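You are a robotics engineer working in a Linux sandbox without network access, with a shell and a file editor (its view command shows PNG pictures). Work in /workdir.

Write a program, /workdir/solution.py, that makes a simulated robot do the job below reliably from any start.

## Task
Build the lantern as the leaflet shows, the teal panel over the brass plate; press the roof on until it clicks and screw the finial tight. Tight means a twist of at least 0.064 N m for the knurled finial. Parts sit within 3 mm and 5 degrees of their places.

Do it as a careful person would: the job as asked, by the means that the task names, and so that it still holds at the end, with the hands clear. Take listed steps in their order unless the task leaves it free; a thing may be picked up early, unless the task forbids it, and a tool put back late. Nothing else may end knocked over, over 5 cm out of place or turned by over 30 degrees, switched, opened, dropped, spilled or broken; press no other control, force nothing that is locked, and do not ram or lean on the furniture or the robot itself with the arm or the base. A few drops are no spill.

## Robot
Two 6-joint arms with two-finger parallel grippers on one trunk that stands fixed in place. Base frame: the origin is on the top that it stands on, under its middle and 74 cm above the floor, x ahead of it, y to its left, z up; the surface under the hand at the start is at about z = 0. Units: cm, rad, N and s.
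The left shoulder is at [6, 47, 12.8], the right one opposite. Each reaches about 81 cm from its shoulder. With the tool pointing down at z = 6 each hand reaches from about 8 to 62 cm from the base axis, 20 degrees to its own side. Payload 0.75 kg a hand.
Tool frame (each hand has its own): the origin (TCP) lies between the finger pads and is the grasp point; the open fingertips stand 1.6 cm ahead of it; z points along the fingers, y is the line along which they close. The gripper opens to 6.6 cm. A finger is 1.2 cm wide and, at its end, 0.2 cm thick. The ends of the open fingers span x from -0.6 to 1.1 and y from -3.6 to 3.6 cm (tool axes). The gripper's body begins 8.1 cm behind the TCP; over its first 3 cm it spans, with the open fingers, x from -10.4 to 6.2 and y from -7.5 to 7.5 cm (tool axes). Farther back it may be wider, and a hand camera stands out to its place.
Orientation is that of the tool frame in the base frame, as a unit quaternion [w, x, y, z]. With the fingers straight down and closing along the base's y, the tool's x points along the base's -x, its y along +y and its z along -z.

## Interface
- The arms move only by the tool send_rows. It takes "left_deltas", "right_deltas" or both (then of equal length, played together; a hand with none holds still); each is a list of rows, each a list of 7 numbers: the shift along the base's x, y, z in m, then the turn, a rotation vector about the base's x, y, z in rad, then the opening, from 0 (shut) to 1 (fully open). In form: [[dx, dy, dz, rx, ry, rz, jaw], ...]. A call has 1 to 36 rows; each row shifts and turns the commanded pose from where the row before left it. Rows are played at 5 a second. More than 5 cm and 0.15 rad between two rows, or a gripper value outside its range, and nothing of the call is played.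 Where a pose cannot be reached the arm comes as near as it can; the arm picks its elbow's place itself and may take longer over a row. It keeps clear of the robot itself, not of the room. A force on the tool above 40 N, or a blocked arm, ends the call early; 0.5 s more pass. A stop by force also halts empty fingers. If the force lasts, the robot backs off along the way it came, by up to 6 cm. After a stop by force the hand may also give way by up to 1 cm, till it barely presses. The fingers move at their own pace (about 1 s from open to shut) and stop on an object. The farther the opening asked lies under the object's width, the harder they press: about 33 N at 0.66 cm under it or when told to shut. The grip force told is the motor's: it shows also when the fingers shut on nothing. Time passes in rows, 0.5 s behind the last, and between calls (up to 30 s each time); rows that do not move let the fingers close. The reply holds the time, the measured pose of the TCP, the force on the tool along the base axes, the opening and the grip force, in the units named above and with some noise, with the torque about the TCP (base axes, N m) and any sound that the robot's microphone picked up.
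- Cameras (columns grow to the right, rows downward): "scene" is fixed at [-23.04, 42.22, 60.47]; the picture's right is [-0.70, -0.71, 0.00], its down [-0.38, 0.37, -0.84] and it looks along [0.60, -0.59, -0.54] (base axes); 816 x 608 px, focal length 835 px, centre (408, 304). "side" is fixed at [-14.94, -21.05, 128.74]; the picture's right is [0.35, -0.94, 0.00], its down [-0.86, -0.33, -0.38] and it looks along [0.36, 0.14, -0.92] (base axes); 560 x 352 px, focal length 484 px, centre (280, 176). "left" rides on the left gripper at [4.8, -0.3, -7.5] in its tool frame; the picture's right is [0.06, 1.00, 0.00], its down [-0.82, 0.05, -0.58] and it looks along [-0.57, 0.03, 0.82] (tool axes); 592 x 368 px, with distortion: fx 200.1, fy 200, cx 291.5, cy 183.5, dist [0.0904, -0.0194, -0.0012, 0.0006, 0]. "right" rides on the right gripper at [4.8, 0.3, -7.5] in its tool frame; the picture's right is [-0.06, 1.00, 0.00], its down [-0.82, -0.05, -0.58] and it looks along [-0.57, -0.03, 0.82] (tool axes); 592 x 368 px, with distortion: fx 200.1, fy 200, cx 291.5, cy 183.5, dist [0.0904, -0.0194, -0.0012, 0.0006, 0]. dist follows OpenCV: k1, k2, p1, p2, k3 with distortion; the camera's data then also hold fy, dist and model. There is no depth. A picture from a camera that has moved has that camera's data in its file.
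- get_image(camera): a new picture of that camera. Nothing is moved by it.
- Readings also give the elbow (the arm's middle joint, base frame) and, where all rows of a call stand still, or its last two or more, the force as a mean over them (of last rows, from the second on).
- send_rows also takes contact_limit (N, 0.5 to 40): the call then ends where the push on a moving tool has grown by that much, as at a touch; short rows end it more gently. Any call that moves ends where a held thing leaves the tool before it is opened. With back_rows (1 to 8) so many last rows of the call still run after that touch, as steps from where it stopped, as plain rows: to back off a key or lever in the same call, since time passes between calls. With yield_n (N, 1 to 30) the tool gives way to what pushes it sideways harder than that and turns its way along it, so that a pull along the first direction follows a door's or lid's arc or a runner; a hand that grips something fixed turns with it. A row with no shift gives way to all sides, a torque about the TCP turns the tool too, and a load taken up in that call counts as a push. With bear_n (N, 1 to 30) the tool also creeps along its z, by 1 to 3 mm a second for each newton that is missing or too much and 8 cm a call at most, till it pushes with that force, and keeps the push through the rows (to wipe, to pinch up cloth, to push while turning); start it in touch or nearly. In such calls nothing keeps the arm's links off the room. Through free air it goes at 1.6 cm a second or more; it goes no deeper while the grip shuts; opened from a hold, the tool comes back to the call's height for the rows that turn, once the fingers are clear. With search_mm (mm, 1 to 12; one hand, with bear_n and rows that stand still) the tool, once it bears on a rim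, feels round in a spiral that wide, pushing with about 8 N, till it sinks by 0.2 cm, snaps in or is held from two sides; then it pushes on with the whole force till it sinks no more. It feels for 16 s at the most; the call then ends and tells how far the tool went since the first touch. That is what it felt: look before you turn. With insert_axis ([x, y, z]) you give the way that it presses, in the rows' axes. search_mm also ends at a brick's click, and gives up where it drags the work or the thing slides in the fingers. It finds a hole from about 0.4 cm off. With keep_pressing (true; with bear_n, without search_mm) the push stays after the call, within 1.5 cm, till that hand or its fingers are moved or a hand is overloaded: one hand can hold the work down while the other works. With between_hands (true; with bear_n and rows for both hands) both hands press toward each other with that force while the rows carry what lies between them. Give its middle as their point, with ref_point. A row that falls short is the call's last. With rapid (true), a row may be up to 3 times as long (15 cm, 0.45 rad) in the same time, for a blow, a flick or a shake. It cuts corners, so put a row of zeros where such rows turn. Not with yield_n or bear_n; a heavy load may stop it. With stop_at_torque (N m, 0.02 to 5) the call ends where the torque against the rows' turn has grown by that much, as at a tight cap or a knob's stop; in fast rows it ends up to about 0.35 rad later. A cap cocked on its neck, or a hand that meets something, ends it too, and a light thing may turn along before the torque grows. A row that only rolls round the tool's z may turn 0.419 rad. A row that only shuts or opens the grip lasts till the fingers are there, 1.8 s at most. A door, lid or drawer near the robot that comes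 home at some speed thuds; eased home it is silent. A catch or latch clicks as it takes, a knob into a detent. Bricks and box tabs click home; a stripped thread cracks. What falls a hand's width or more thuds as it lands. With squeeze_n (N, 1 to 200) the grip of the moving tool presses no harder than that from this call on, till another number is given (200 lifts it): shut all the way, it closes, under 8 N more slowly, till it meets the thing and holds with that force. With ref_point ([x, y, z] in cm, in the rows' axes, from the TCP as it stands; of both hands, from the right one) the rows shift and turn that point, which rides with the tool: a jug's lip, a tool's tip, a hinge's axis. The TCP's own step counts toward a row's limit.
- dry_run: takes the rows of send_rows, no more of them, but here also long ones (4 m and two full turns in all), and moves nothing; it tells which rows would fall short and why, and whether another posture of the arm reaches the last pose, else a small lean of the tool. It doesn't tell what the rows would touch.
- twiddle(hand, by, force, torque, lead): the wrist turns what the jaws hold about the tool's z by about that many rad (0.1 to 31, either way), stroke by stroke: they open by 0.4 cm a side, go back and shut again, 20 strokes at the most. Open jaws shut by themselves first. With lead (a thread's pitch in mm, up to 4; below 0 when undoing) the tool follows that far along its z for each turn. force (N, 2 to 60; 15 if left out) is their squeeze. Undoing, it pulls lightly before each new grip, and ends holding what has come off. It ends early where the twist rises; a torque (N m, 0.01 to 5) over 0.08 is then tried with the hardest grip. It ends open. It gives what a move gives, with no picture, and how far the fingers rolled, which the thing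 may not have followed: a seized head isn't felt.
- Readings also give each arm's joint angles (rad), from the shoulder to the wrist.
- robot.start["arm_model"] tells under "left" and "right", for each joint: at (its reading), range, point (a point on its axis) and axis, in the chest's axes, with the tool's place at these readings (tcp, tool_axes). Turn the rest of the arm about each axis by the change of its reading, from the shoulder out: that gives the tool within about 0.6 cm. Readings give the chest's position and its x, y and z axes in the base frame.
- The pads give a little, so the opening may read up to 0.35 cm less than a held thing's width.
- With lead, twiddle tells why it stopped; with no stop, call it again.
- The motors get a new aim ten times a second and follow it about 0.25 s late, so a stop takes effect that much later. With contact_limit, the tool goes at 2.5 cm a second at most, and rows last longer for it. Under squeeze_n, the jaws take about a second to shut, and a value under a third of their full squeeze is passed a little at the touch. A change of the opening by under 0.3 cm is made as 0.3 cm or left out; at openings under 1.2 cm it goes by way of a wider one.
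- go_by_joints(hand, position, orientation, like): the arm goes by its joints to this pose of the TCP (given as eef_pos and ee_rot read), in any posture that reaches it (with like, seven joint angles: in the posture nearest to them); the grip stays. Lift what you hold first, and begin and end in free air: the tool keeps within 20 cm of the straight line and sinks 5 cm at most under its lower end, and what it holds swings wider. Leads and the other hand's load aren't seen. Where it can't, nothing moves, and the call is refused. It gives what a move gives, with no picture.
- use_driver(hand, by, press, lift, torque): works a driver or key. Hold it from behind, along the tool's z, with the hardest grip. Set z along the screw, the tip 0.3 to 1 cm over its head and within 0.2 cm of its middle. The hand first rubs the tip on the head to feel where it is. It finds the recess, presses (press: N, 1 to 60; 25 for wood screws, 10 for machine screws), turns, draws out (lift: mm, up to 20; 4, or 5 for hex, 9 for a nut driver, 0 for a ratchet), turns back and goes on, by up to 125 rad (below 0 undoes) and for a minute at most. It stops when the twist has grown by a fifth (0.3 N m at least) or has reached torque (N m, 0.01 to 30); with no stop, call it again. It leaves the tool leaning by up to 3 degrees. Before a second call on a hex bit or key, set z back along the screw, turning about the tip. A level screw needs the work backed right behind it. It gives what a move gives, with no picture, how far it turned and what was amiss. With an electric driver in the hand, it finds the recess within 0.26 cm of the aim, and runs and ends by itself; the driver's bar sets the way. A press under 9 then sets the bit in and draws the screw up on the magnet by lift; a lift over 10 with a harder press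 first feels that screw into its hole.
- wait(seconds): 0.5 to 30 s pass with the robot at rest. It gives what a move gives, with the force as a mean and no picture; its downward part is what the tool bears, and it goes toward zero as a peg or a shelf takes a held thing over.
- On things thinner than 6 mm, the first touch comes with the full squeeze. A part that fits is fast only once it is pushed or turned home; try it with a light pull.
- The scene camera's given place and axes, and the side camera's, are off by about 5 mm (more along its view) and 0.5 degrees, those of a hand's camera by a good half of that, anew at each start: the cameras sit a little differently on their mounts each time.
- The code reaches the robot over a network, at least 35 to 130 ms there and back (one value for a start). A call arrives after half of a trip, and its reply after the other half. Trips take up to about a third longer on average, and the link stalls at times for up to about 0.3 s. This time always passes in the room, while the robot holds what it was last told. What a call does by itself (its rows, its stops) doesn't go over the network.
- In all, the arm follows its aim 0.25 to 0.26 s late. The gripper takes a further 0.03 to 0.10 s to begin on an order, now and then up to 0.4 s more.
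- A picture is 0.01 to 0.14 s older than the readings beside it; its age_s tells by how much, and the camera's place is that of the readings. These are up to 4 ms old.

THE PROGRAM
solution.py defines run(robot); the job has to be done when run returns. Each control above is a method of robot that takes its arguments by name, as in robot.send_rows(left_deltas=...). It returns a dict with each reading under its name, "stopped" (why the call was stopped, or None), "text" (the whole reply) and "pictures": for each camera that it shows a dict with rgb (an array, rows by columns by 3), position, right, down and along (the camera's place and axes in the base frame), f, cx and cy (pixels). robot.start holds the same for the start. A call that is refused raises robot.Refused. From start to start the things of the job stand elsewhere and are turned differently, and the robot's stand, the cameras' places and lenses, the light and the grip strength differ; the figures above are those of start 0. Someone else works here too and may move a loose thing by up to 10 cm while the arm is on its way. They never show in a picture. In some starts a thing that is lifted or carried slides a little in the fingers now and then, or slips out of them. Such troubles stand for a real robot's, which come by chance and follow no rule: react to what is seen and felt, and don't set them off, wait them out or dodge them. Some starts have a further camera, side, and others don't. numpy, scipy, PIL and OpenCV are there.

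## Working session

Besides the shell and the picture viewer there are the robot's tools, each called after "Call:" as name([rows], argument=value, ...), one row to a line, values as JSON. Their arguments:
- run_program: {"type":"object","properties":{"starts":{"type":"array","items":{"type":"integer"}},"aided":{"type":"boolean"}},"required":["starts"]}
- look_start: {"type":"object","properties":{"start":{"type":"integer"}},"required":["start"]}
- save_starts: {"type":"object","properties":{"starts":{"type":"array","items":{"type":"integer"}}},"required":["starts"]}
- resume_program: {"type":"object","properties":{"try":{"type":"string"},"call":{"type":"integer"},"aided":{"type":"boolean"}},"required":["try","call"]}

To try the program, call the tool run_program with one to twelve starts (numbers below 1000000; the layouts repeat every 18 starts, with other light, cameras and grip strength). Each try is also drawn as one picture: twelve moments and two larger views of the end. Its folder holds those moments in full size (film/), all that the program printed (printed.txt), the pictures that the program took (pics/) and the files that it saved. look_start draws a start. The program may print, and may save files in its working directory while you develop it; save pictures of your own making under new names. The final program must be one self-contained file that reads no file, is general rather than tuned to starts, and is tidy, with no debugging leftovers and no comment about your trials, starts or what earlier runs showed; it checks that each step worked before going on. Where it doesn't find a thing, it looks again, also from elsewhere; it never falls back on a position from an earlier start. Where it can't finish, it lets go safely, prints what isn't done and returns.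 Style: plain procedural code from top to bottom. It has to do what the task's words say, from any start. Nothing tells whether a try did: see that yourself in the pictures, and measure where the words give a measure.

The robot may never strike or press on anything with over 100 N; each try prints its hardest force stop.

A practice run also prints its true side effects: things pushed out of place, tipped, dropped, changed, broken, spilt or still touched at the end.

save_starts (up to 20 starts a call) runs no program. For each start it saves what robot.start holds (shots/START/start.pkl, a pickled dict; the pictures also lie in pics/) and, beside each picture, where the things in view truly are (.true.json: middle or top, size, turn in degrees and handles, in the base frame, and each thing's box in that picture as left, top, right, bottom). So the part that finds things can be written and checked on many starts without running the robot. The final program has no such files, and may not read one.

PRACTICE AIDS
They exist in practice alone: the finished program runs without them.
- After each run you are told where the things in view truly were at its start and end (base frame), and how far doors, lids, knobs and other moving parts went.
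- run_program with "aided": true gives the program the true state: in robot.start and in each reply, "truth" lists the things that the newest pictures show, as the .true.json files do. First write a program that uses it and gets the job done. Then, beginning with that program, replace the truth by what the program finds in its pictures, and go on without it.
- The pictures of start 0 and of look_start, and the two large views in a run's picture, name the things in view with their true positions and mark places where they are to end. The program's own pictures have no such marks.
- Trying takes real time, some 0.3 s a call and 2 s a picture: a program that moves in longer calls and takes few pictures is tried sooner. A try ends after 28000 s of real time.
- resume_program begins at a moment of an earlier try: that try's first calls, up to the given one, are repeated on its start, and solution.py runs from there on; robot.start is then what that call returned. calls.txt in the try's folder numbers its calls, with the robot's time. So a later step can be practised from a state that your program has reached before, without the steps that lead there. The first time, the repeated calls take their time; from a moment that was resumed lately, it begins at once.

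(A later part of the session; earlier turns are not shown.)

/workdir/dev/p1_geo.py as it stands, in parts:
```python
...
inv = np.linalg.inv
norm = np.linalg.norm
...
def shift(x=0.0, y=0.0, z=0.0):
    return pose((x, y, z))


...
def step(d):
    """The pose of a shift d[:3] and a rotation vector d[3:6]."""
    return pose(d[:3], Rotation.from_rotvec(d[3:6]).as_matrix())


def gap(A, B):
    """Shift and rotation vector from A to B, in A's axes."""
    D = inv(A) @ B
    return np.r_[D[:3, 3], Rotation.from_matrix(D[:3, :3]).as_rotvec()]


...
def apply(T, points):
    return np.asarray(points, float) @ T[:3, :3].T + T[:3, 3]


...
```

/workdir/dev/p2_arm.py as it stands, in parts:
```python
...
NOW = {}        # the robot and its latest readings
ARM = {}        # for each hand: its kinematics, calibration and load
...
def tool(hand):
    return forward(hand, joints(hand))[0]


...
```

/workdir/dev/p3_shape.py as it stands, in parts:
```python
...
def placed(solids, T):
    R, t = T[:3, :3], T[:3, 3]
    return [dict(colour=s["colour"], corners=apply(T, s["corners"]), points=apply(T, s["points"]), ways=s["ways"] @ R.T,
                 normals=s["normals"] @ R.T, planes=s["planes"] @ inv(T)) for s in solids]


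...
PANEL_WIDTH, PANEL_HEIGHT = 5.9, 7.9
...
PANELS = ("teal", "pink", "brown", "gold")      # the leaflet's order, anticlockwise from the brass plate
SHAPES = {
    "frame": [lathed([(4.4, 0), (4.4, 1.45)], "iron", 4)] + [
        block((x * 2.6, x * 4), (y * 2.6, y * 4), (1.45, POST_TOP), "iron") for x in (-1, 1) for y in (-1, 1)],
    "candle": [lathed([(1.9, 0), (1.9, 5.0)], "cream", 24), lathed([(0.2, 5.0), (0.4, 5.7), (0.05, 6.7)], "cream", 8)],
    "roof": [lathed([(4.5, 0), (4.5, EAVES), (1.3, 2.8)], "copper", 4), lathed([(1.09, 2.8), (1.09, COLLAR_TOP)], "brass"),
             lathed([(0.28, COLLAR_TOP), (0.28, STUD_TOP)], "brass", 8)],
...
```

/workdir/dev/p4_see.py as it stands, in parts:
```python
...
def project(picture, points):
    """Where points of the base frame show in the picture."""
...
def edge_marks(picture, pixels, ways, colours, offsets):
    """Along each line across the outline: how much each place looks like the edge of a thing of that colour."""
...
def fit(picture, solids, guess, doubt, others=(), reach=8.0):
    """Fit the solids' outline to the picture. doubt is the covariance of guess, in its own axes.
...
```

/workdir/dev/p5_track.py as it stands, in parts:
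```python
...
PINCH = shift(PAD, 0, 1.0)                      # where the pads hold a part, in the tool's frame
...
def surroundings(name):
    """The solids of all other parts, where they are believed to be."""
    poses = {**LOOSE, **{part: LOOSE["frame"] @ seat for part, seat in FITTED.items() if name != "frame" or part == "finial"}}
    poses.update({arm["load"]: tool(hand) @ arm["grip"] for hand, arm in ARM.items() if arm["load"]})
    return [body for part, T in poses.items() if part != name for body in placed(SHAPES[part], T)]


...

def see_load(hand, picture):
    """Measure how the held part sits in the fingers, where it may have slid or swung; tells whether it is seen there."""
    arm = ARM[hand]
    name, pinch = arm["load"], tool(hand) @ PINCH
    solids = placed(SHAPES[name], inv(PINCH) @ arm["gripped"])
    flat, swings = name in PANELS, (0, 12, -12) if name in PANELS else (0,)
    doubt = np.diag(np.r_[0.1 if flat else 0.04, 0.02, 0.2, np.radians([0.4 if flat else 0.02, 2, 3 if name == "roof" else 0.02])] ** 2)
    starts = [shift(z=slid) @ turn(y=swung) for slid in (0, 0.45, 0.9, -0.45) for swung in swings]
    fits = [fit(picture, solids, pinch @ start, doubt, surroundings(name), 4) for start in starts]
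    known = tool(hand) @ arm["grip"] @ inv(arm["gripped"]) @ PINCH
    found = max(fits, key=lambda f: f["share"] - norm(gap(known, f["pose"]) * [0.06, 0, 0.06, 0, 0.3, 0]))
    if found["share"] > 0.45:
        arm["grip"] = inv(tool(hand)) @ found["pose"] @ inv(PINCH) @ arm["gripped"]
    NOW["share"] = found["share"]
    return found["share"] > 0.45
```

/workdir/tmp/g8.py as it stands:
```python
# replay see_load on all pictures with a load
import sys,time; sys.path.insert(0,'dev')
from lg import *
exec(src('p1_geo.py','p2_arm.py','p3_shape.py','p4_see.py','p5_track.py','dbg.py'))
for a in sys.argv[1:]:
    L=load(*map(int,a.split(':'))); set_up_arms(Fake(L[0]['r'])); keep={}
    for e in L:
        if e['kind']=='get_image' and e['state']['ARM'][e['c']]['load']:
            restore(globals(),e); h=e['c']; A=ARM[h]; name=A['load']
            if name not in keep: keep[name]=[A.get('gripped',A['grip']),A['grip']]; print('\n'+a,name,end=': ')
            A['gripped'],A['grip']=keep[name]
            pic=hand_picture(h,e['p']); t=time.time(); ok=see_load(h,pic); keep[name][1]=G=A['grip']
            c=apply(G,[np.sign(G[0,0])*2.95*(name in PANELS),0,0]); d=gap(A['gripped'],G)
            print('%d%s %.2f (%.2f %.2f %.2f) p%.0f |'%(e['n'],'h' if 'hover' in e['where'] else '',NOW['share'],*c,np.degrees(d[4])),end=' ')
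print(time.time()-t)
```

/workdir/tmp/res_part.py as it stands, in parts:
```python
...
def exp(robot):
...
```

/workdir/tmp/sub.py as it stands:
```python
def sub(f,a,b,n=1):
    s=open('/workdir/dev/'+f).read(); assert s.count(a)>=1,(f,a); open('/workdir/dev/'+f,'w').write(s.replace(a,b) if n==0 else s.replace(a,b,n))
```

View /workdir/tmp/a.png

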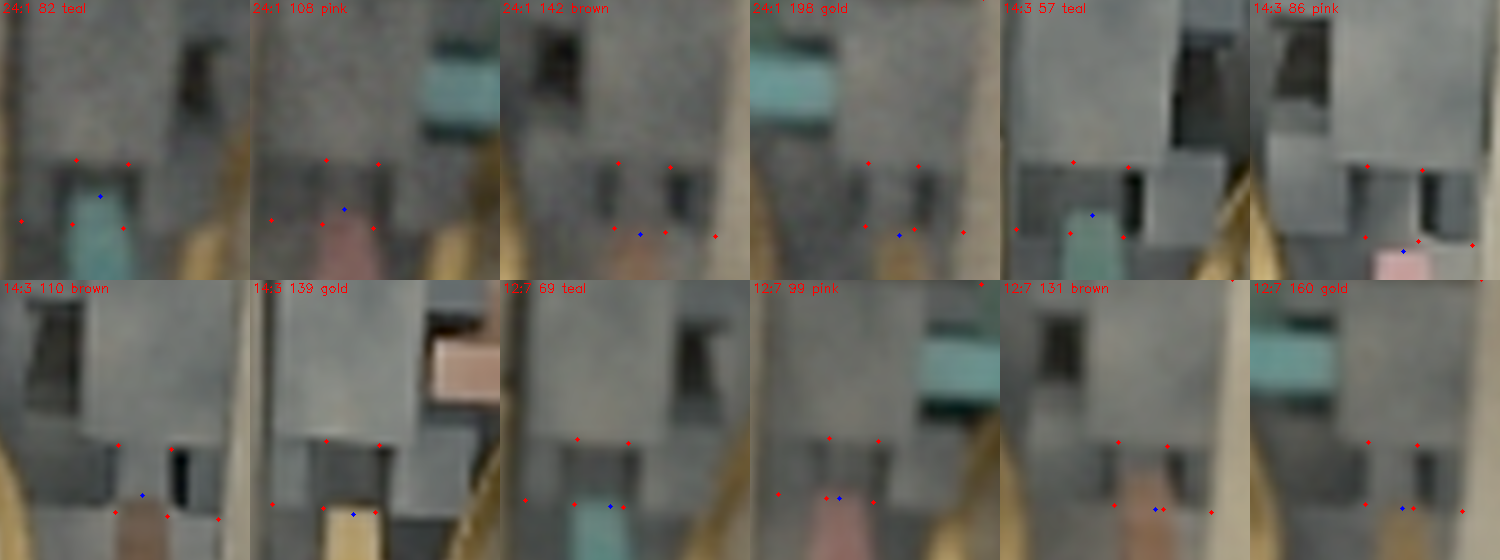

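```bash
cd /workdir; cat > tmp/ed.py <<'E'
exec(open('/workdir/tmp/sub.py').read())
s=open('/workdir/dev/p5_track.py').read()
a=s.index('def see_load'); 
s=s[:a]+'''def panel_slip(picture, name, pinch, held, known):
    """The slide and swing in the fingers at which both ends of a panel, seen edge-on, lie on edges of the picture."""
    slips = np.array([(0, 0, slid, 0, swung, 0) for slid in np.arange(-0.8, 1.6, 0.1) for swung in np.arange(-0.4, 0.4, 0.01)])
    corners = apply(held, [(x * PANEL_WIDTH / 2, 0, z) for x in (-1, 1) for z in (0, PANEL_HEIGHT)])
    moved = corners @ Rotation.from_rotvec(slips[:, 3:]).as_matrix().transpose(0, 2, 1) + slips[:, None, :3]
    pixels, offsets = project(picture, apply(pinch, moved)), np.arange(-24, 25) / 4
    scores = -abs(slips - known) @ [0, 0, 0.25, 0, 1.5, 0]
    for down, colours in ((-1, [name]), (1, [name, "iron"])):       # the far end is often in deep shade
        ends = pixels[np.arange(len(slips)), (down * pixels[..., 1]).argmax(1)]
        ways = np.tile([0.0, down], (len(ends), 1))
        marks = np.max([edge_marks(picture, ends, ways, np.full(len(ends), colour), offsets) for colour in colours], axis=0)
        scores += (marks * np.exp(-0.5 * np.square(offsets / 1.5))).max(1)
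    return step(slips[scores.argmax()])


def see_load(hand, picture):
    """Measure how the held part sits in the fingers, where it may have slid or swung; tells whether it is seen there."""
    arm = ARM[hand]
    name, pinch, held = arm["load"], tool(hand) @ PINCH, inv(PINCH) @ arm["gripped"]
    known = inv(PINCH) @ arm["grip"] @ inv(held)
    if name in PANELS:
        starts, spreads = [panel_slip(picture, name, pinch, held, gap(np.eye(4), known))], [0.03, 0.02, 0.06, 0.4, 0.4, 0.02]
    else:
        starts, spreads = [shift(z=slid) for slid in (0, 0.45, 0.9, -0.45)], [0.04, 0.02, 0.2, 0.02, 2, 3 if name == "roof" else 0.02]
    doubt = np.diag(np.r_[spreads[:3], np.radians(spreads[3:])] ** 2)
    fits = [fit(picture, placed(SHAPES[name], held), pinch @ start, doubt, surroundings(name), 3) for start in starts]
    found = max(fits, key=lambda f: f["share"] - 0.06 * norm(gap(pinch @ known, f["pose"])[:3]))
    if found["share"] > 0.45:
        arm["grip"] = inv(tool(hand)) @ found["pose"] @ held
    NOW["share"] = found["share"]
    return found["share"] > 0.45


'''
open('/workdir/dev/p5_track.py','w').write(s)
E
python tmp/ed.py; python tmp/g8.py 14:1 12:7 24:1 | grep -v -e candle -e roof -e finial
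```

```text
14:1 teal: 52h 0.85 (3.26 0.05 6.75) p0 | 54h 0.86 (3.27 0.07 6.74) p0 | 56h 0.89 (3.27 0.08 6.73) p-0 | 58h 0.83 (3.27 0.08 6.73) p0 | 60h 0.86 (3.28 0.10 6.72) p-0 | 62 0.95 (3.65 0.15 6.50) p-4 | 64 0.88 (3.60 0.12 6.53) p-3 | 66 0.85 (4.66 0.05 5.66) p-15 | 
12:7 teal: 63h 0.93 (3.62 0.10 7.62) p-2 | 65h 0.92 (3.62 0.08 7.61) p-2 | 67h 0.92 (3.62 0.08 7.62) p-2 | 69h 0.95 (3.61 0.09 7.62) p-2 | 71 0.91 (3.56 0.09 7.65) p-1 | 73 0.95 (3.64 0.10 7.61) p-2 | 75 0.95 (3.51 0.11 7.69) p-1 | 77 0.72 (1.80 0.08 7.72) p13 | 
12:7 pink: 89h 0.99 (3.34 -0.03 7.71) p-0 | 91h 0.92 (3.33 0.00 7.71) p0 | 93h 0.93 (3.33 -0.00 7.71) p0 | 95h 1.00 (3.33 0.01 7.71) p0 | 97h 0.98 (3.33 0.00 7.70) p0 | 99h 0.93 (3.33 0.01 7.70) p-0 | 102 0.95 (3.14 0.02 7.87) p2 | 104 1.00 (3.20 0.01 7.85) p1 | 106 0.97 (3.06 0.02 7.91) p2 | 108 1.00 (3.13 0.02 7.87) p2 | 
12:7 brown: 125h 0.92 (3.57 0.10 7.70) p-2 | 127h 0.84 (3.52 0.10 7.73) p-1 | 129h 0.92 (3.63 0.10 8.35) p-2 | 131h 0.95 (3.64 0.11 8.36) p-2 | 133 0.94 (3.57 0.12 8.39) p-2 | 135 0.86 (3.51 0.13 8.42) p-1 | 137 0.83 (3.38 0.13 8.58) p0 | 139 0.72 (1.82 0.07 8.18) p13 | 
12:7 gold: 152h 0.95 (3.40 0.02 7.76) p-1 | 154h 0.98 (3.40 0.02 7.77) p-1 | 156h 0.98 (3.40 0.02 7.77) p-1 | 158h 0.99 (3.41 0.03 7.77) p-1 | 160h 0.98 (3.40 0.03 7.76) p-1 | 162 0.97 (3.29 0.02 7.83) p-0 | 164 0.99 (3.35 0.02 7.80) p-1 | 166 0.98 (2.96 0.05 8.06) p3 | 168 0.91 (2.93 0.12 8.04) p3 | 
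24:1 teal: 78h 0.86 (3.28 0.06 6.67) p0 | 80h 0.90 (3.28 0.07 6.67) p0 | 82h 0.89 (3.29 0.07 6.67) p-0 | 84 0.85 (3.29 0.07 6.60) p0 | 86 0.78 (3.13 0.06 6.77) p2 | 88 0.65 (2.88 0.11 6.07) p4 | 
24:1 pink: 104h 1.00 (3.35 0.05 6.83) p0 | 106h 0.94 (3.30 0.02 6.85) p1 | 108h 0.91 (3.35 0.03 6.76) p0 | 110 0.88 (3.26 0.03 6.61) p1 | 112h 0.96 (3.35 0.03 6.76) p0 | 114h 0.92 (3.31 0.03 6.69) p1 | 116 0.95 (3.13 0.02 6.95) p2 | 118 0.92 (3.13 0.01 6.96) p2 | 120 0.87 (3.18 0.04 6.92) p2 | 
24:1 brown: 136h 0.93 (3.32 0.06 6.62) p-1 | 138h 0.90 (3.36 0.05 6.60) p-1 | 140h 0.90 (3.30 0.07 6.63) p-0 | 142h 0.91 (3.35 0.06 6.59) p-1 | 144 0.89 (3.31 0.10 6.62) p-0 | 146 0.87 (2.79 0.14 6.85) p5 | 148h 0.82 (2.79 0.11 6.84) p5 | 150h 0.80 (2.78 0.08 6.84) p5 | 152h 0.77 (2.81 0.03 6.86) p5 | 154h 0.69 (2.80 0.05 6.86) p5 | 156h 0.62 (2.79 0.03 6.87) p5 | 158h 0.60 (2.79 0.03 6.87) p5 | 160 0.63 (2.79 0.03 6.87) p5 | 162 0.70 (4.02 0.06 6.00) p-8 | 164h 0.65 (4.02 0.06 5.99) p-8 | 166h 0.86 (4.02 0.04 5.69) p-8 | 168h 0.86 (4.03 0.06 5.87) p-8 | 170h 0.86 (4.03 0.04 6.00) p-8 | 172h 0.88 (3.98 0.05 6.09) p-8 | 174h 0.88 (4.03 0.05 5.90) p-8 | 176 0.88 (3.98 0.07 6.03) p-7 | 178 0.73 (3.59 0.11 5.95) p-3 | 180 0.43 (3.59 0.11 5.95) p-3 | 182 0.51 (3.75 0.01 5.76) p-5 | 
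24:1 gold: 198h 0.92 (3.44 0.03 7.55) p-1 | 200 0.96 (3.39 0.03 7.58) p-1 | 202 0.95 (2.98 0.04 7.84) p3 | 204 0.91 (2.96 0.12 7.84) p3 | 
```

```bash
cd /workdir && cat dev/build.sh && wc -l dev/p*.py dev/logger.py && cat dev/p1_geo.py dev/p2_arm.py
```

```text
cd /workdir; cat dev/p[0-9]_*.py $@ dev/logger.py > solution.py; python -m py_compile solution.py
   81 dev/p1_geo.py
  161 dev/p2_arm.py
   72 dev/p3_shape.py
  182 dev/p4_see.py
  172 dev/p5_track.py
  159 dev/p6_handle.py
  263 dev/p7_job.py
   49 dev/logger.py
 1139 total
import cv2
import numpy as np
from scipy.linalg import block_diag
from scipy.ndimage import gaussian_filter1d
from scipy.spatial import ConvexHull
from scipy.spatial.transform import Rotation

inv = np.linalg.inv
norm = np.linalg.norm


class Trouble(Exception):
    """A step that can't be finished."""


class Slipped(Trouble):
    """The held part has left the fingers."""


# ---------------------------------------------------------------- poses (4 x 4, cm)

def pose(position=(0, 0, 0), rotation=np.eye(3)):
    T = np.eye(4)
    T[:3, :3], T[:3, 3] = rotation, position
    return T


def shift(x=0.0, y=0.0, z=0.0):
    return pose((x, y, z))


def turn(x=0.0, y=0.0, z=0.0):
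    """A pure turn by a rotation vector in degrees."""
    return pose(rotation=Rotation.from_rotvec([x, y, z], degrees=True).as_matrix())


def step(d):
    """The pose of a shift d[:3] and a rotation vector d[3:6]."""
    return pose(d[:3], Rotation.from_rotvec(d[3:6]).as_matrix())


def gap(A, B):
    """Shift and rotation vector from A to B, in A's axes."""
    D = inv(A) @ B
    return np.r_[D[:3, 3], Rotation.from_matrix(D[:3, :3]).as_rotvec()]


def world_gap(A, B):
    """Shift and rotation vector from A to B, in the base's axes."""
    return np.r_[B[:3, 3] - A[:3, 3], Rotation.from_matrix(B[:3, :3] @ A[:3, :3].T).as_rotvec()]


def apply(T, points):
    return np.asarray(points, float) @ T[:3, :3].T + T[:3, 3]


def unit(v):
    return v / np.maximum(norm(v, axis=-1, keepdims=True), 1e-9)


def wrap(angle, period=360.0):
    return (angle + period / 2) % period - period / 2


def yaw_of(T):
    return np.degrees(np.arctan2(T[1, 0], T[0, 0]))


def tilt_of(T):
    return np.degrees(np.arccos(np.clip(T[2, 2], -1, 1)))


def upright(x, y, z, yaw=0.0):
    return shift(x, y, z) @ turn(z=yaw)


def pointing_down(x, y, z, yaw=0.0):
    """A tool pose with the fingers straight down; at yaw 0 its camera looks away from the robot."""
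    return upright(x, y, z, yaw) @ turn(y=180)


# ---------------------------------------------------------------- the arms

JOINTS = [0, 1, 3, 4, 5, 6]
SLACK = np.array([2.0, 8.0, 8.0, 2.0, 3.3, 2.3]) / 1000    # how far each joint trails its aim, rad
FULL_OPENING = 6.6
NOW = {}        # the robot and its latest readings
ARM = {}        # for each hand: its kinematics, calibration and load


def set_up_arms(robot):
    NOW.clear()
    NOW.update(robot=robot, reading=robot.start, heard="")
    chest = pose(robot.start["chest position"], Rotation.from_matrix(np.array(robot.start["chest axes"]).T).as_matrix())
    for hand in ("left", "right"):
        model = robot.start["arm_model"][hand]
        ARM[hand] = dict(
            at=np.array(model["at"])[JOINTS], range=np.array(model["range"])[JOINTS],
            points=apply(chest, np.array(model["point"])[JOINTS]),
            axes=unit(np.array(model["axis"])[JOINTS] @ chest[:3, :3].T),
            tool=chest @ pose(model["tcp"], Rotation.from_matrix(np.array(model["tool_axes"]).T).as_matrix()),
            offset=np.zeros(6), lag=np.zeros(6), opening=FULL_OPENING, load=None)


def forward(hand, q):
    """The tool's pose at the joint angles q, and its Jacobian."""
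    arm, T, axes, points = ARM[hand], np.eye(4), [], []
    for axis, point, angle in zip(arm["axes"], arm["points"], q - arm["at"]):
        axes.append(T[:3, :3] @ axis)
        points.append(apply(T, point))
        R = cv2.Rodrigues(axis * angle)[0]
        T = T @ pose(point - R @ point, R)
    T = T @ arm["tool"]
    return T, np.vstack([np.cross(axes, T[:3, 3] - np.array(points)).T, np.transpose(axes)])


def inverse(hand, goal, q):
    """The joint angles near q that put the tool at goal, or None."""
    q = q.copy()
    for _ in range(40):
        T, jacobian = forward(hand, q)
        error = world_gap(T, goal)
        if abs(error).max() < 1e-4:
            return q
        change = np.linalg.lstsq(jacobian, error, rcond=None)[0]
        q += change * min(1.0, 0.3 / max(abs(change[:5]).max(), 1e-9))
    return None


def joints(hand):
    """The true joint angles: the readings with the offsets that the pictures have shown."""
    return np.array(NOW["reading"][hand + "_joint angles"])[JOINTS] + ARM[hand]["offset"]


def tool(hand):
    return forward(hand, joints(hand))[0]


def posture(hand, goal):
    """The joint angles for goal if it is well within the arm's reach, else None."""
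    arm, seed = ARM[hand], joints(hand)
    seed[1:5] = 0.2, 1.2, 0.0, 1.7
    seed[5] += np.sign(arm["axes"][5][2]) * np.radians(wrap(yaw_of(goal) - yaw_of(forward(hand, seed)[0])))
    q = inverse(hand, goal, seed)
    if q is None:
        return None
    q[5] = wrap(q[5], 2 * np.pi)
    read = q - arm["offset"]
    inside = (read > arm["range"][:, 0] + 0.08).all() and (read < arm["range"][:, 1] - 0.08).all()
    return q if inside and q[2] > 0.3 else None


def send(hand, steps, **options):
    """Play rows of [shift in cm, rotation vector] with the hand's present opening."""
    jaw = min(1.0, ARM[hand]["opening"] / FULL_OPENING)
    rows = [[*(float(v) / 100 for v in s[:3]), *(float(v) for v in s[3:]), jaw] for s in steps]
    for first in range(0, len(rows), 36):
        NOW["reading"] = NOW["robot"].send_rows(**{hand + "_deltas": rows[first:first + 36]}, **options)
        NOW["heard"] += NOW["reading"].get("heard") or ""
        if NOW["reading"]["stopped"]:
            break
    if ARM[hand]["load"] and not holding(hand):
        raise Slipped(f"the {ARM[hand]['load']} slipped out of the fingers")
    return NOW["reading"]["stopped"]


def softness(hand, q):
    """How far each joint's aim has to lie above it to bear the arm, and how far ahead of it to turn it (rad)."""
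    levers = forward(hand, q)[1][2] / 50
    return np.array([0, 0.025, 0.009, 0, 0, 0]) * levers, SLACK + np.array([0, 0.011, 0, 0, 0, 0]) * abs(levers)


def move(hand, *goals, pace=3.0, free=True):
    """Go through the goals in straight lines, at most pace cm a row. Gives the reason of a stop, or None.

    Each joint is aimed ahead by its slack while it turns, and eased back at the end. Where the way isn't free,
    what a joint falls short by is kept as its lag, which the next move takes back.
    """
    arm, path = ARM[hand], [joints(hand)]
    for goal in goals:
        first, last = path[-1], posture(hand, goal)
        if last is None:
            raise Trouble(f"the {hand} arm doesn't reach {np.round(goal[:3, 3], 1)}")
        start = forward(hand, first)[0]
        way = goal[:3, 3] - start[:3, 3]
        angle = max(norm(world_gap(start, goal)[3:]), abs(last[5] - first[5]) - abs(last[0] - first[0]))
        count = int(np.ceil(max(norm(way) / pace, angle / min(0.1, pace / 12), 1)))
        for s in np.arange(1, count + 1) / count:
            q = first + s * (last - first)
            straight = inverse(hand, pose(start[:3, 3] + s * way, forward(hand, q)[0][:3, :3]), q)
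            path.append(q if straight is None else straight)
    sag, slack = softness(hand, path[0])
    aims, lead, anchor = [path[0] + sag + arm["lag"]], np.zeros(6), path[0]
    for q in path[1:]:
        sag, slack = softness(hand, q)
        moving = abs(q - anchor) > 0.0005 + slack / 20
        lead, anchor = np.where(moving, np.sign(q - anchor), lead), np.where(moving, q, anchor)
        if len(aims) == 1:
            aims.append(path[0] + sag + lead * slack)
        aims.append(q + sag + lead * slack)
    aims += [aims[-1], path[-1] + sag]
    poses = [forward(hand, q - arm["offset"])[0] for q in aims]
    steps = []
    for A, B in zip(poses, poses[1:]):
        whole = world_gap(A, B)
        parts = int(max(norm(whole[:3]) / 4.9, norm(whole[3:]) / 0.148)) + 1
        steps += [whole / parts] * parts
    stopped = send(hand, steps)
    arm["lag"] = (path[-1] - joints(hand)) * (not stopped)
    if free:
        arm["lag"] = np.where(abs(joints(hand) - path[0]) > 0.0025, 0, np.clip(arm["lag"], -slack, slack))
    return stopped


def settle(hand, goal, within=0.08, tries=4, pace=3.0):
    """Go to goal and correct what the readings show to be left."""
    for _ in range(tries):
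        stopped = move(hand, goal, pace=pace)
        error = world_gap(tool(hand), goal)
        if stopped or (norm(error[:2]) < within and abs(error[2]) < 2 * within and norm(error[3:]) < within / 10):
            break
    return stopped


def set_opening(hand, opening):
    ARM[hand]["opening"] = opening
    send(hand, [np.zeros(6)] * 2)


def roll(hand, angle, rate=0.145, **options):
    """Roll the tool about its own z, by the wrist alone; clockwise from above where the angle is positive."""
    q = joints(hand)
    axis = forward(hand, q - ARM[hand]["offset"] + softness(hand, q)[0])[0][:3, 2]
    count = int(abs(angle) / rate) + 1
    return send(hand, [np.r_[0, 0, 0, axis * angle / count]] * count, **options)


def ease_off(hand, force):
    """Take back the depth to which the aim has crept in bearing down with this force."""
    send(hand, [np.r_[0, 0, 0.2 + 0.04 * force, 0, 0, 0]] * 2)
```

```bash
cd /workdir && cat dev/p3_shape.py dev/p4_see.py
```

```text
# ---------------------------------------------------------------- the parts' shapes (cm), as convex solids

def solid(corners, colour):
    """A convex solid: its planes, and points along its edges with their stretches of edge and the two faces' normals."""
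    corners = np.array(corners, float)
    hull, points, ways, normals = ConvexHull(corners), [], [], []
    for i, (triangle, neighbours) in enumerate(zip(hull.simplices, hull.neighbors)):
        for k, j in enumerate(neighbours):
            if j > i and hull.equations[i, :3] @ hull.equations[j, :3] < 0.9999:
                a, b = corners[np.delete(triangle, k)]
                count = max(1, round(norm(b - a) / 0.2))
                points += [a + (b - a) * (n + 0.5) / count for n in range(count)]
                ways += [(b - a) / count] * count
                normals += [hull.equations[[i, j], :3]] * count
    return dict(colour=colour, corners=corners, planes=np.unique(hull.equations.round(5), axis=0),
                points=np.array(points), ways=np.array(ways), normals=np.array(normals))


def block(xs, ys, zs, colour):
    return solid([(x, y, z) for x in xs for y in ys for z in zs], colour)


def lathed(profile, colour, sides=20):
    """A solid with the given (radius, height) pairs round the z axis; the radii are those of its flats."""
    angles = (np.arange(sides) + 0.5) * 2 * np.pi / sides
    stretch = 2 ** 0.5 if sides == 4 else 1.005
    return solid([(r * stretch * np.cos(a), r * stretch * np.sin(a), z) for r, z in profile for a in angles], colour)


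def placed(solids, T):
    R, t = T[:3, :3], T[:3, 3]
    return [dict(colour=s["colour"], corners=apply(T, s["corners"]), points=apply(T, s["points"]), ways=s["ways"] @ R.T,
                 normals=s["normals"] @ R.T, planes=s["planes"] @ inv(T)) for s in solids]


def distance_to(body, origin, rays):
    """How far along each ray it enters the solid; inf where it misses."""
    slope = rays @ body["planes"][:, :3].T
    t = -(body["planes"] @ np.r_[origin, 1]) / np.where(abs(slope) < 1e-9, 1e-9, slope)
    enters, leaves = np.where(slope < 0, t, -np.inf).max(-1), np.where(slope >= 0, t, np.inf).min(-1)
    return np.where((enters < leaves) & (leaves > 0), enters, np.inf)


def fingers(width, first, last):
    """The fingers in the tool's frame, between two distances from their tips."""
    y = width / 2
    return [solid([(x, side * (y + out), TIP - d) for d in (first, last) for x, out in (
        (-0.15 - 0.36 * d, 0.1 * d), (0.83 + 0.1 * d, 0.1 * d), (0.83 + 0.205 * d, 0.2 + 0.415 * d), (-0.15, 0.2 + 0.415 * d))],
        "black") for side in (-1, 1)]


TIP = 1.6               # the fingertips' lead on the TCP
PAD = 0.35              # the pads' middle along the tool's x
MAT = 0.6               # the height of the trays' mats
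FLOOR, POST_TOP, GROOVE = 1.6, 9.6, 3.45
PANEL_WIDTH, PANEL_HEIGHT = 5.9, 7.9
EAVES, COLLAR_TOP, STUD_TOP = 0.82, 4.2, 5.2
PANELS = ("teal", "pink", "brown", "gold")      # the leaflet's order, anticlockwise from the brass plate

SHAPES = {
    "frame": [lathed([(4.4, 0), (4.4, 1.45)], "iron", 4)] + [
        block((x * 2.6, x * 4), (y * 2.6, y * 4), (1.45, POST_TOP), "iron") for x in (-1, 1) for y in (-1, 1)],
    "candle": [lathed([(1.9, 0), (1.9, 5.0)], "cream", 24), lathed([(0.2, 5.0), (0.4, 5.7), (0.05, 6.7)], "cream", 8)],
    "roof": [lathed([(4.5, 0), (4.5, EAVES), (1.3, 2.8)], "copper", 4), lathed([(1.09, 2.8), (1.09, COLLAR_TOP)], "brass"),
             lathed([(0.28, COLLAR_TOP), (0.28, STUD_TOP)], "brass", 8)],
    "finial": [lathed([(1.09, 0), (1.09, 1.25), (0.3, 1.6)], "brass"),
               lathed([(0.3, 1.6), (0.65, 1.9), (0.65, 2.42), (0.1, 3.0)], "brass", 12)],
    **{name: [block((-PANEL_WIDTH / 2, PANEL_WIDTH / 2), (-0.15, 0.15), (0, PANEL_HEIGHT), name)] for name in PANELS}}
SYMMETRY = {"frame": 90, "roof": 90, **dict.fromkeys(PANELS, 180)}
RACK = [block((-3.7, 3.7), (-0.85, 0.85), (0, 1.3), "wood")]


# ---------------------------------------------------------------- pictures

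# Each colour's tone (log of red / green, of blue / green and of green), and its spread in saturation, hue and brightness.
COLOURS = {
    "black": ((0.01, -0.01, 3.4), (0.1, 0.1, 0.5)),
    "iron": ((-0.06, 0.04, 4.0), (0.06, 0.04, 0.45)),
    "cream": ((0.03, -0.1, 5.1), (0.045, 0.025, 0.4)),
    "copper": ((0.34, -0.33, 4.5), (0.07, 0.035, 0.45)),
    "brass": ((0.22, -0.64, 4.6), (0.11, 0.04, 0.5)),
    "teal": ((-0.46, 0.04, 4.5), (0.15, 0.05, 0.45)),
    "pink": ((0.26, 0.06, 4.6), (0.07, 0.045, 0.45)),
    "gold": ((0.16, -0.44, 4.5), (0.1, 0.022, 0.45)),
    "brown": ((0.21, -0.14, 4.1), (0.06, 0.025, 0.45))}


def project(picture, points):
    """Where points of the base frame show in the picture."""
    lens, seen = picture["lens"], apply(inv(picture["pose"]), points)
    x, y = np.moveaxis(seen[..., :2] / np.maximum(seen[..., 2:], 0.3), -1, 0)
    k1, k2, p1, p2, k3 = lens.get("dist", np.zeros(5))
    r = np.minimum(x * x + y * y, 3.0)
    gain = 1 + r * (k1 + r * (k2 + r * k3)) + 2 * (p1 * y + p2 * x)
    return np.stack([lens["f"] * (x * gain + p2 * r) + lens["cx"], lens.get("fy", lens["f"]) * (y * gain + p1 * r) + lens["cy"]], -1)


def sample(image, pixels):
    flat = pixels.reshape(-1, 2).astype(np.float32)
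    rows = np.resize(flat, (len(flat) // 1000 + 1, 1000, 2))
    values = cv2.remap(image, rows, None, cv2.INTER_LINEAR)
    return values.reshape(-1, *image.shape[2:])[:len(flat)].reshape(*pixels.shape[:-1], *image.shape[2:])


def develop(shot, T, covering=()):
    """A picture ready for use: taken from the pose T, with the pixels marked that the covering solids leave clear."""
    rgb = shot["rgb"].astype(np.float32)
    logs = np.log(cv2.GaussianBlur(rgb, (0, 0), 0.8) + 4)
    picture = dict(lens=shot, pose=T, light=255 * (rgb / 255) ** GAMMA @ CONTRASTS, likeness={}, tones=logs[..., [0, 2, 1]] - logs[..., [1]] * np.float32([1, 1, 0]))
    clear = np.zeros(rgb.shape[:2], np.uint8)
    clear[3:-3, 3:-3] = 1
    for body in covering:
        cv2.fillConvexPoly(clear, cv2.convexHull(project(picture, body["points"]).round().astype(np.int32)), 0)
    picture["clear"] = cv2.erode(clear, np.ones((5, 5))).astype(np.float32)
    if covering:
        picture["tones"][..., :2] -= 0.8 * np.median(picture["tones"][-70:-10, np.r_[10:100, -100:-10], :2], axis=(0, 1))
    picture["tones"][..., :2] *= np.exp(0.35 * (picture["tones"][..., 2:] - 4.5))
    return picture


GAMMA = 1.3
CONTRASTS = np.float32([[0.5, 2.2, 0], [1.0, -2.2, -2.2], [0.2, 0, 2.2]])


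def likeness(picture, colour):
    """For each pixel, from 0 to 1, how well it goes with the colour."""
    if colour not in picture["likeness"]:
        tone, spreads = np.float32(COLOURS[colour])
        a, b = unit(tone[:2])
        off = (picture["tones"] - tone) @ np.float32([[a, -b, 0], [b, a, 0], [0, 0, 1]]) / spreads
        picture["likeness"][colour] = 1 / (1 + (np.square(off).sum(-1) / 5) ** 3)
    return picture["likeness"][colour]


def outline(picture, solids, others):
    """Points of the solids' outlines that the picture should show, with their outward normals, colours and
    lengths in pixels, and the share of the whole outline that they make up."""
    eye, rims = picture["pose"][:3, 3], []
    for body in solids:
        facing = np.einsum("nkj,nj->nk", body["normals"], eye - body["points"])
        rim = facing[:, 0] * facing[:, 1] < 0
        rims.append((body["points"][rim], body["ways"][rim], body["normals"][rim].sum(1), np.full(rim.sum(), body["colour"])))
    points, ways, outward, colours = (np.concatenate(column) for column in zip(*rims))
    normals = unit(np.cross(ways, points - eye))
    normals *= np.sign((normals * outward).sum(1))[:, None]
    pixel = norm(points - eye, axis=1) / picture["lens"]["f"]
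    lengths = norm(np.cross(ways, unit(points - eye)), axis=1) / pixel
    rays = np.stack([points + normals * pixel[:, None] * out - eye for out in (-1.5, 0.3, 2.5)])

    def unhidden(bodies):
        depths = [(distance_to(body, eye, rays), (colours == body["colour"]) | ("iron" in colours)) for body in bodies]
        return ~np.any([np.where(alike, np.isfinite(depth[1:]).any(0), (depth < 1).any(0)) for depth, alike in depths], axis=0)

    own = unhidden(solids)
    shown = own & unhidden(others) & (sample(picture["clear"], project(picture, points)) > 0.99)
    return points[shown], normals[shown], colours[shown], lengths[shown], shown.sum() / max(1, own.sum())


def edge_marks(picture, pixels, ways, colours, offsets):
    """Along each line across the outline: how much each place looks like the edge of a thing of that colour."""
    lines = pixels[:, None] + offsets[:, None] * ways[:, None]
    slope = norm(gaussian_filter1d(sample(picture["light"], lines), 3, axis=1, order=1), axis=-1) * 4
    peaks = (slope >= np.roll(slope, 1, 1)) & (slope > np.roll(slope, -1, 1))
    like = np.zeros(slope.shape)
    for colour in set(colours):
        like[colours == colour] = sample(likeness(picture, colour), lines[colours == colour])
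    dark = np.clip((4.3 - sample(picture["tones"], lines)[..., 2]) / 0.3, 0, 1)     # dark edges lose their own colour
    like = np.maximum(like, dark * (colours == "iron")[:, None])
    inside = np.maximum(np.roll(like, 5, 1), np.roll(like, 9, 1))
    outside = np.minimum(np.roll(like, -6, 1), np.roll(like, -10, 1))
    marks = peaks * slope ** 2 / (slope ** 2 + 8 ** 2) * (0.04 + inside * (1 - 0.85 * outside))
    return marks * (sample(picture["clear"], lines) > 0.5) * (abs(offsets) < offsets[-1] - 2.5)


def fit(picture, solids, guess, doubt, others=(), reach=8.0):
    """Fit the solids' outline to the picture. doubt is the covariance of guess, in its own axes.

    Gives the pose, how much of the outline is shown, the share of that which lies on edges, and what it tells
    (an inverse covariance).
    """
    T, prior = guess, block_diag(inv(doubt), 1 / 0.5 ** 2)     # the seventh unknown: by how many pixels the edges bloom
    for width in [reach / 2 ** (n / 2) for n in range(12) if reach / 2 ** (n / 2) > 1.2] + [1.0, 0.8]:
        points, normals, colours, lengths, shown = outline(picture, placed(solids, T), others)
        if len(points) < 10:
            return dict(pose=guess, share=0.0, shown=0.0, told=np.zeros((6, 6)))
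        pixels = project(picture, points)
        ways = (project(picture, points + normals / 100) - pixels) * 100
        offsets = np.arange(-round(10 * width) - 14, round(10 * width) + 15) / 4
        marks = edge_marks(picture, pixels, unit(ways), colours, offsets)
        local = normals @ T[:3, :3]
        jacobian = np.c_[local, np.cross(apply(inv(T), points), local)] * norm(ways, axis=1, keepdims=True)
        jacobian = np.c_[jacobian, np.ones(len(points))]
        change, so_far = np.zeros(7), np.r_[gap(guess, T), 0]
        for _ in range(3):
            pull = marks * np.exp(-0.5 * np.square((offsets - (jacobian @ change)[:, None]) / width))
            trust = pull.sum(1) / (pull.sum(1) + 0.15)
            target = pull @ offsets / (pull.sum(1) + 1e-9)
            weighted = jacobian.T * trust * np.minimum(lengths / 2, 1) / (1.2 * width) ** 2
            told = weighted @ jacobian
            change = np.linalg.solve(told + prior, weighted @ target - prior @ so_far)
        T = T @ step(change)
    told = told[:6, :6] - np.outer(told[6, :6], told[6, :6]) / (told + prior)[6, 6]
    return dict(pose=T, share=(trust > 0.55) @ lengths / lengths.sum(), shown=shown, told=told, dev=(points, normals, jacobian, target - jacobian @ change, trust * np.minimum(lengths / 2, 1), ways, trust))


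def spread(x, y, z, tilt, yaw):
    """A pose's covariance from its spreads in cm and degrees."""
    return np.diag(np.r_[x, y, z, np.radians([tilt, tilt, yaw])] ** 2)


def camera_pose(shot):
    return pose(shot["position"], Rotation.from_matrix(np.array([shot["right"], shot["down"], shot["along"]]).T).as_matrix())


def calibrate_camera(hand, shot):
    """Find how the hand's camera sits on its mount, from where it sees the fingertips."""
    start = NOW["robot"].start
    w, x, y, z = start[hand + "_ee_rot"]
    given = inv(pose(start[hand + "_eef_pos"], Rotation.from_quat([x, y, z, w]).as_matrix())) @ camera_pose(start["pictures"][hand])
    width = NOW["reading"][hand + "_width"]
    tips, rest = placed(fingers(width, 0, 2), inv(given)), placed(fingers(width, 1.9, 5), inv(given))
    found = fit(develop(shot, np.eye(4)), tips, np.eye(4), spread(0.2, 0.2, 0.4, 0.2, 0.2), rest, reach=6)
    ARM[hand]["mount"] = given @ inv(found["pose"])


def hand_picture(hand, shot):
    T = tool(hand)
    return develop(shot, T @ ARM[hand]["mount"], placed(fingers(NOW["reading"][hand + "_width"], 0, 9), T))


def search(picture, name, heights, count=5):
    """Upright poses of the part at which the picture has its colour inside the outline and not around it, best first."""
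    solids = [s for s in SHAPES[name] if s["colour"] == SHAPES[name][0]["colour"]]
    points = np.vstack([s["points"] for s in solids])
    outward = unit(np.vstack([s["normals"].sum(1) for s in solids]))
    some = np.random.default_rng(0).permutation(len(points))[:80]
    probes = np.stack([points[some] - 0.3 * outward[some], points[some] + 0.7 * outward[some]])
    like = cv2.GaussianBlur(likeness(picture, solids[0]["colour"]) * picture["clear"], (0, 0), 1)
    places = np.array([(x, y, z) for x in np.arange(7, 48, 0.5) for y in np.arange(-52, 52, 0.5) for z in heights])
    places = places[norm(places[:, :2] - picture["pose"][:2, 3], axis=1) < 26]
    places = places[sample(like, project(picture, places[:, None] + probes[0, :12])).mean(1) > 0.15]
    scored = []
    for yaw in range(0, SYMMETRY.get(name, 1), 10):
        pixels = project(picture, places[:, None, None] + apply(turn(z=yaw), probes))
        clear = sample(picture["clear"], pixels).sum(2)
        means = sample(like, pixels).sum(2) / np.maximum(clear, 45)
        scored += [(score, *place, yaw) for score, place in zip(means[:, 0] - means[:, 1], places) if score > 0.12]
    poses = []
    for _, *place, yaw in sorted(scored, reverse=True)[:2000]:
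        if len(poses) < count and all(norm(T[:3, 3] - place) > 1.4 for T in poses):
            poses.append(upright(*place, yaw))
    return poses
```

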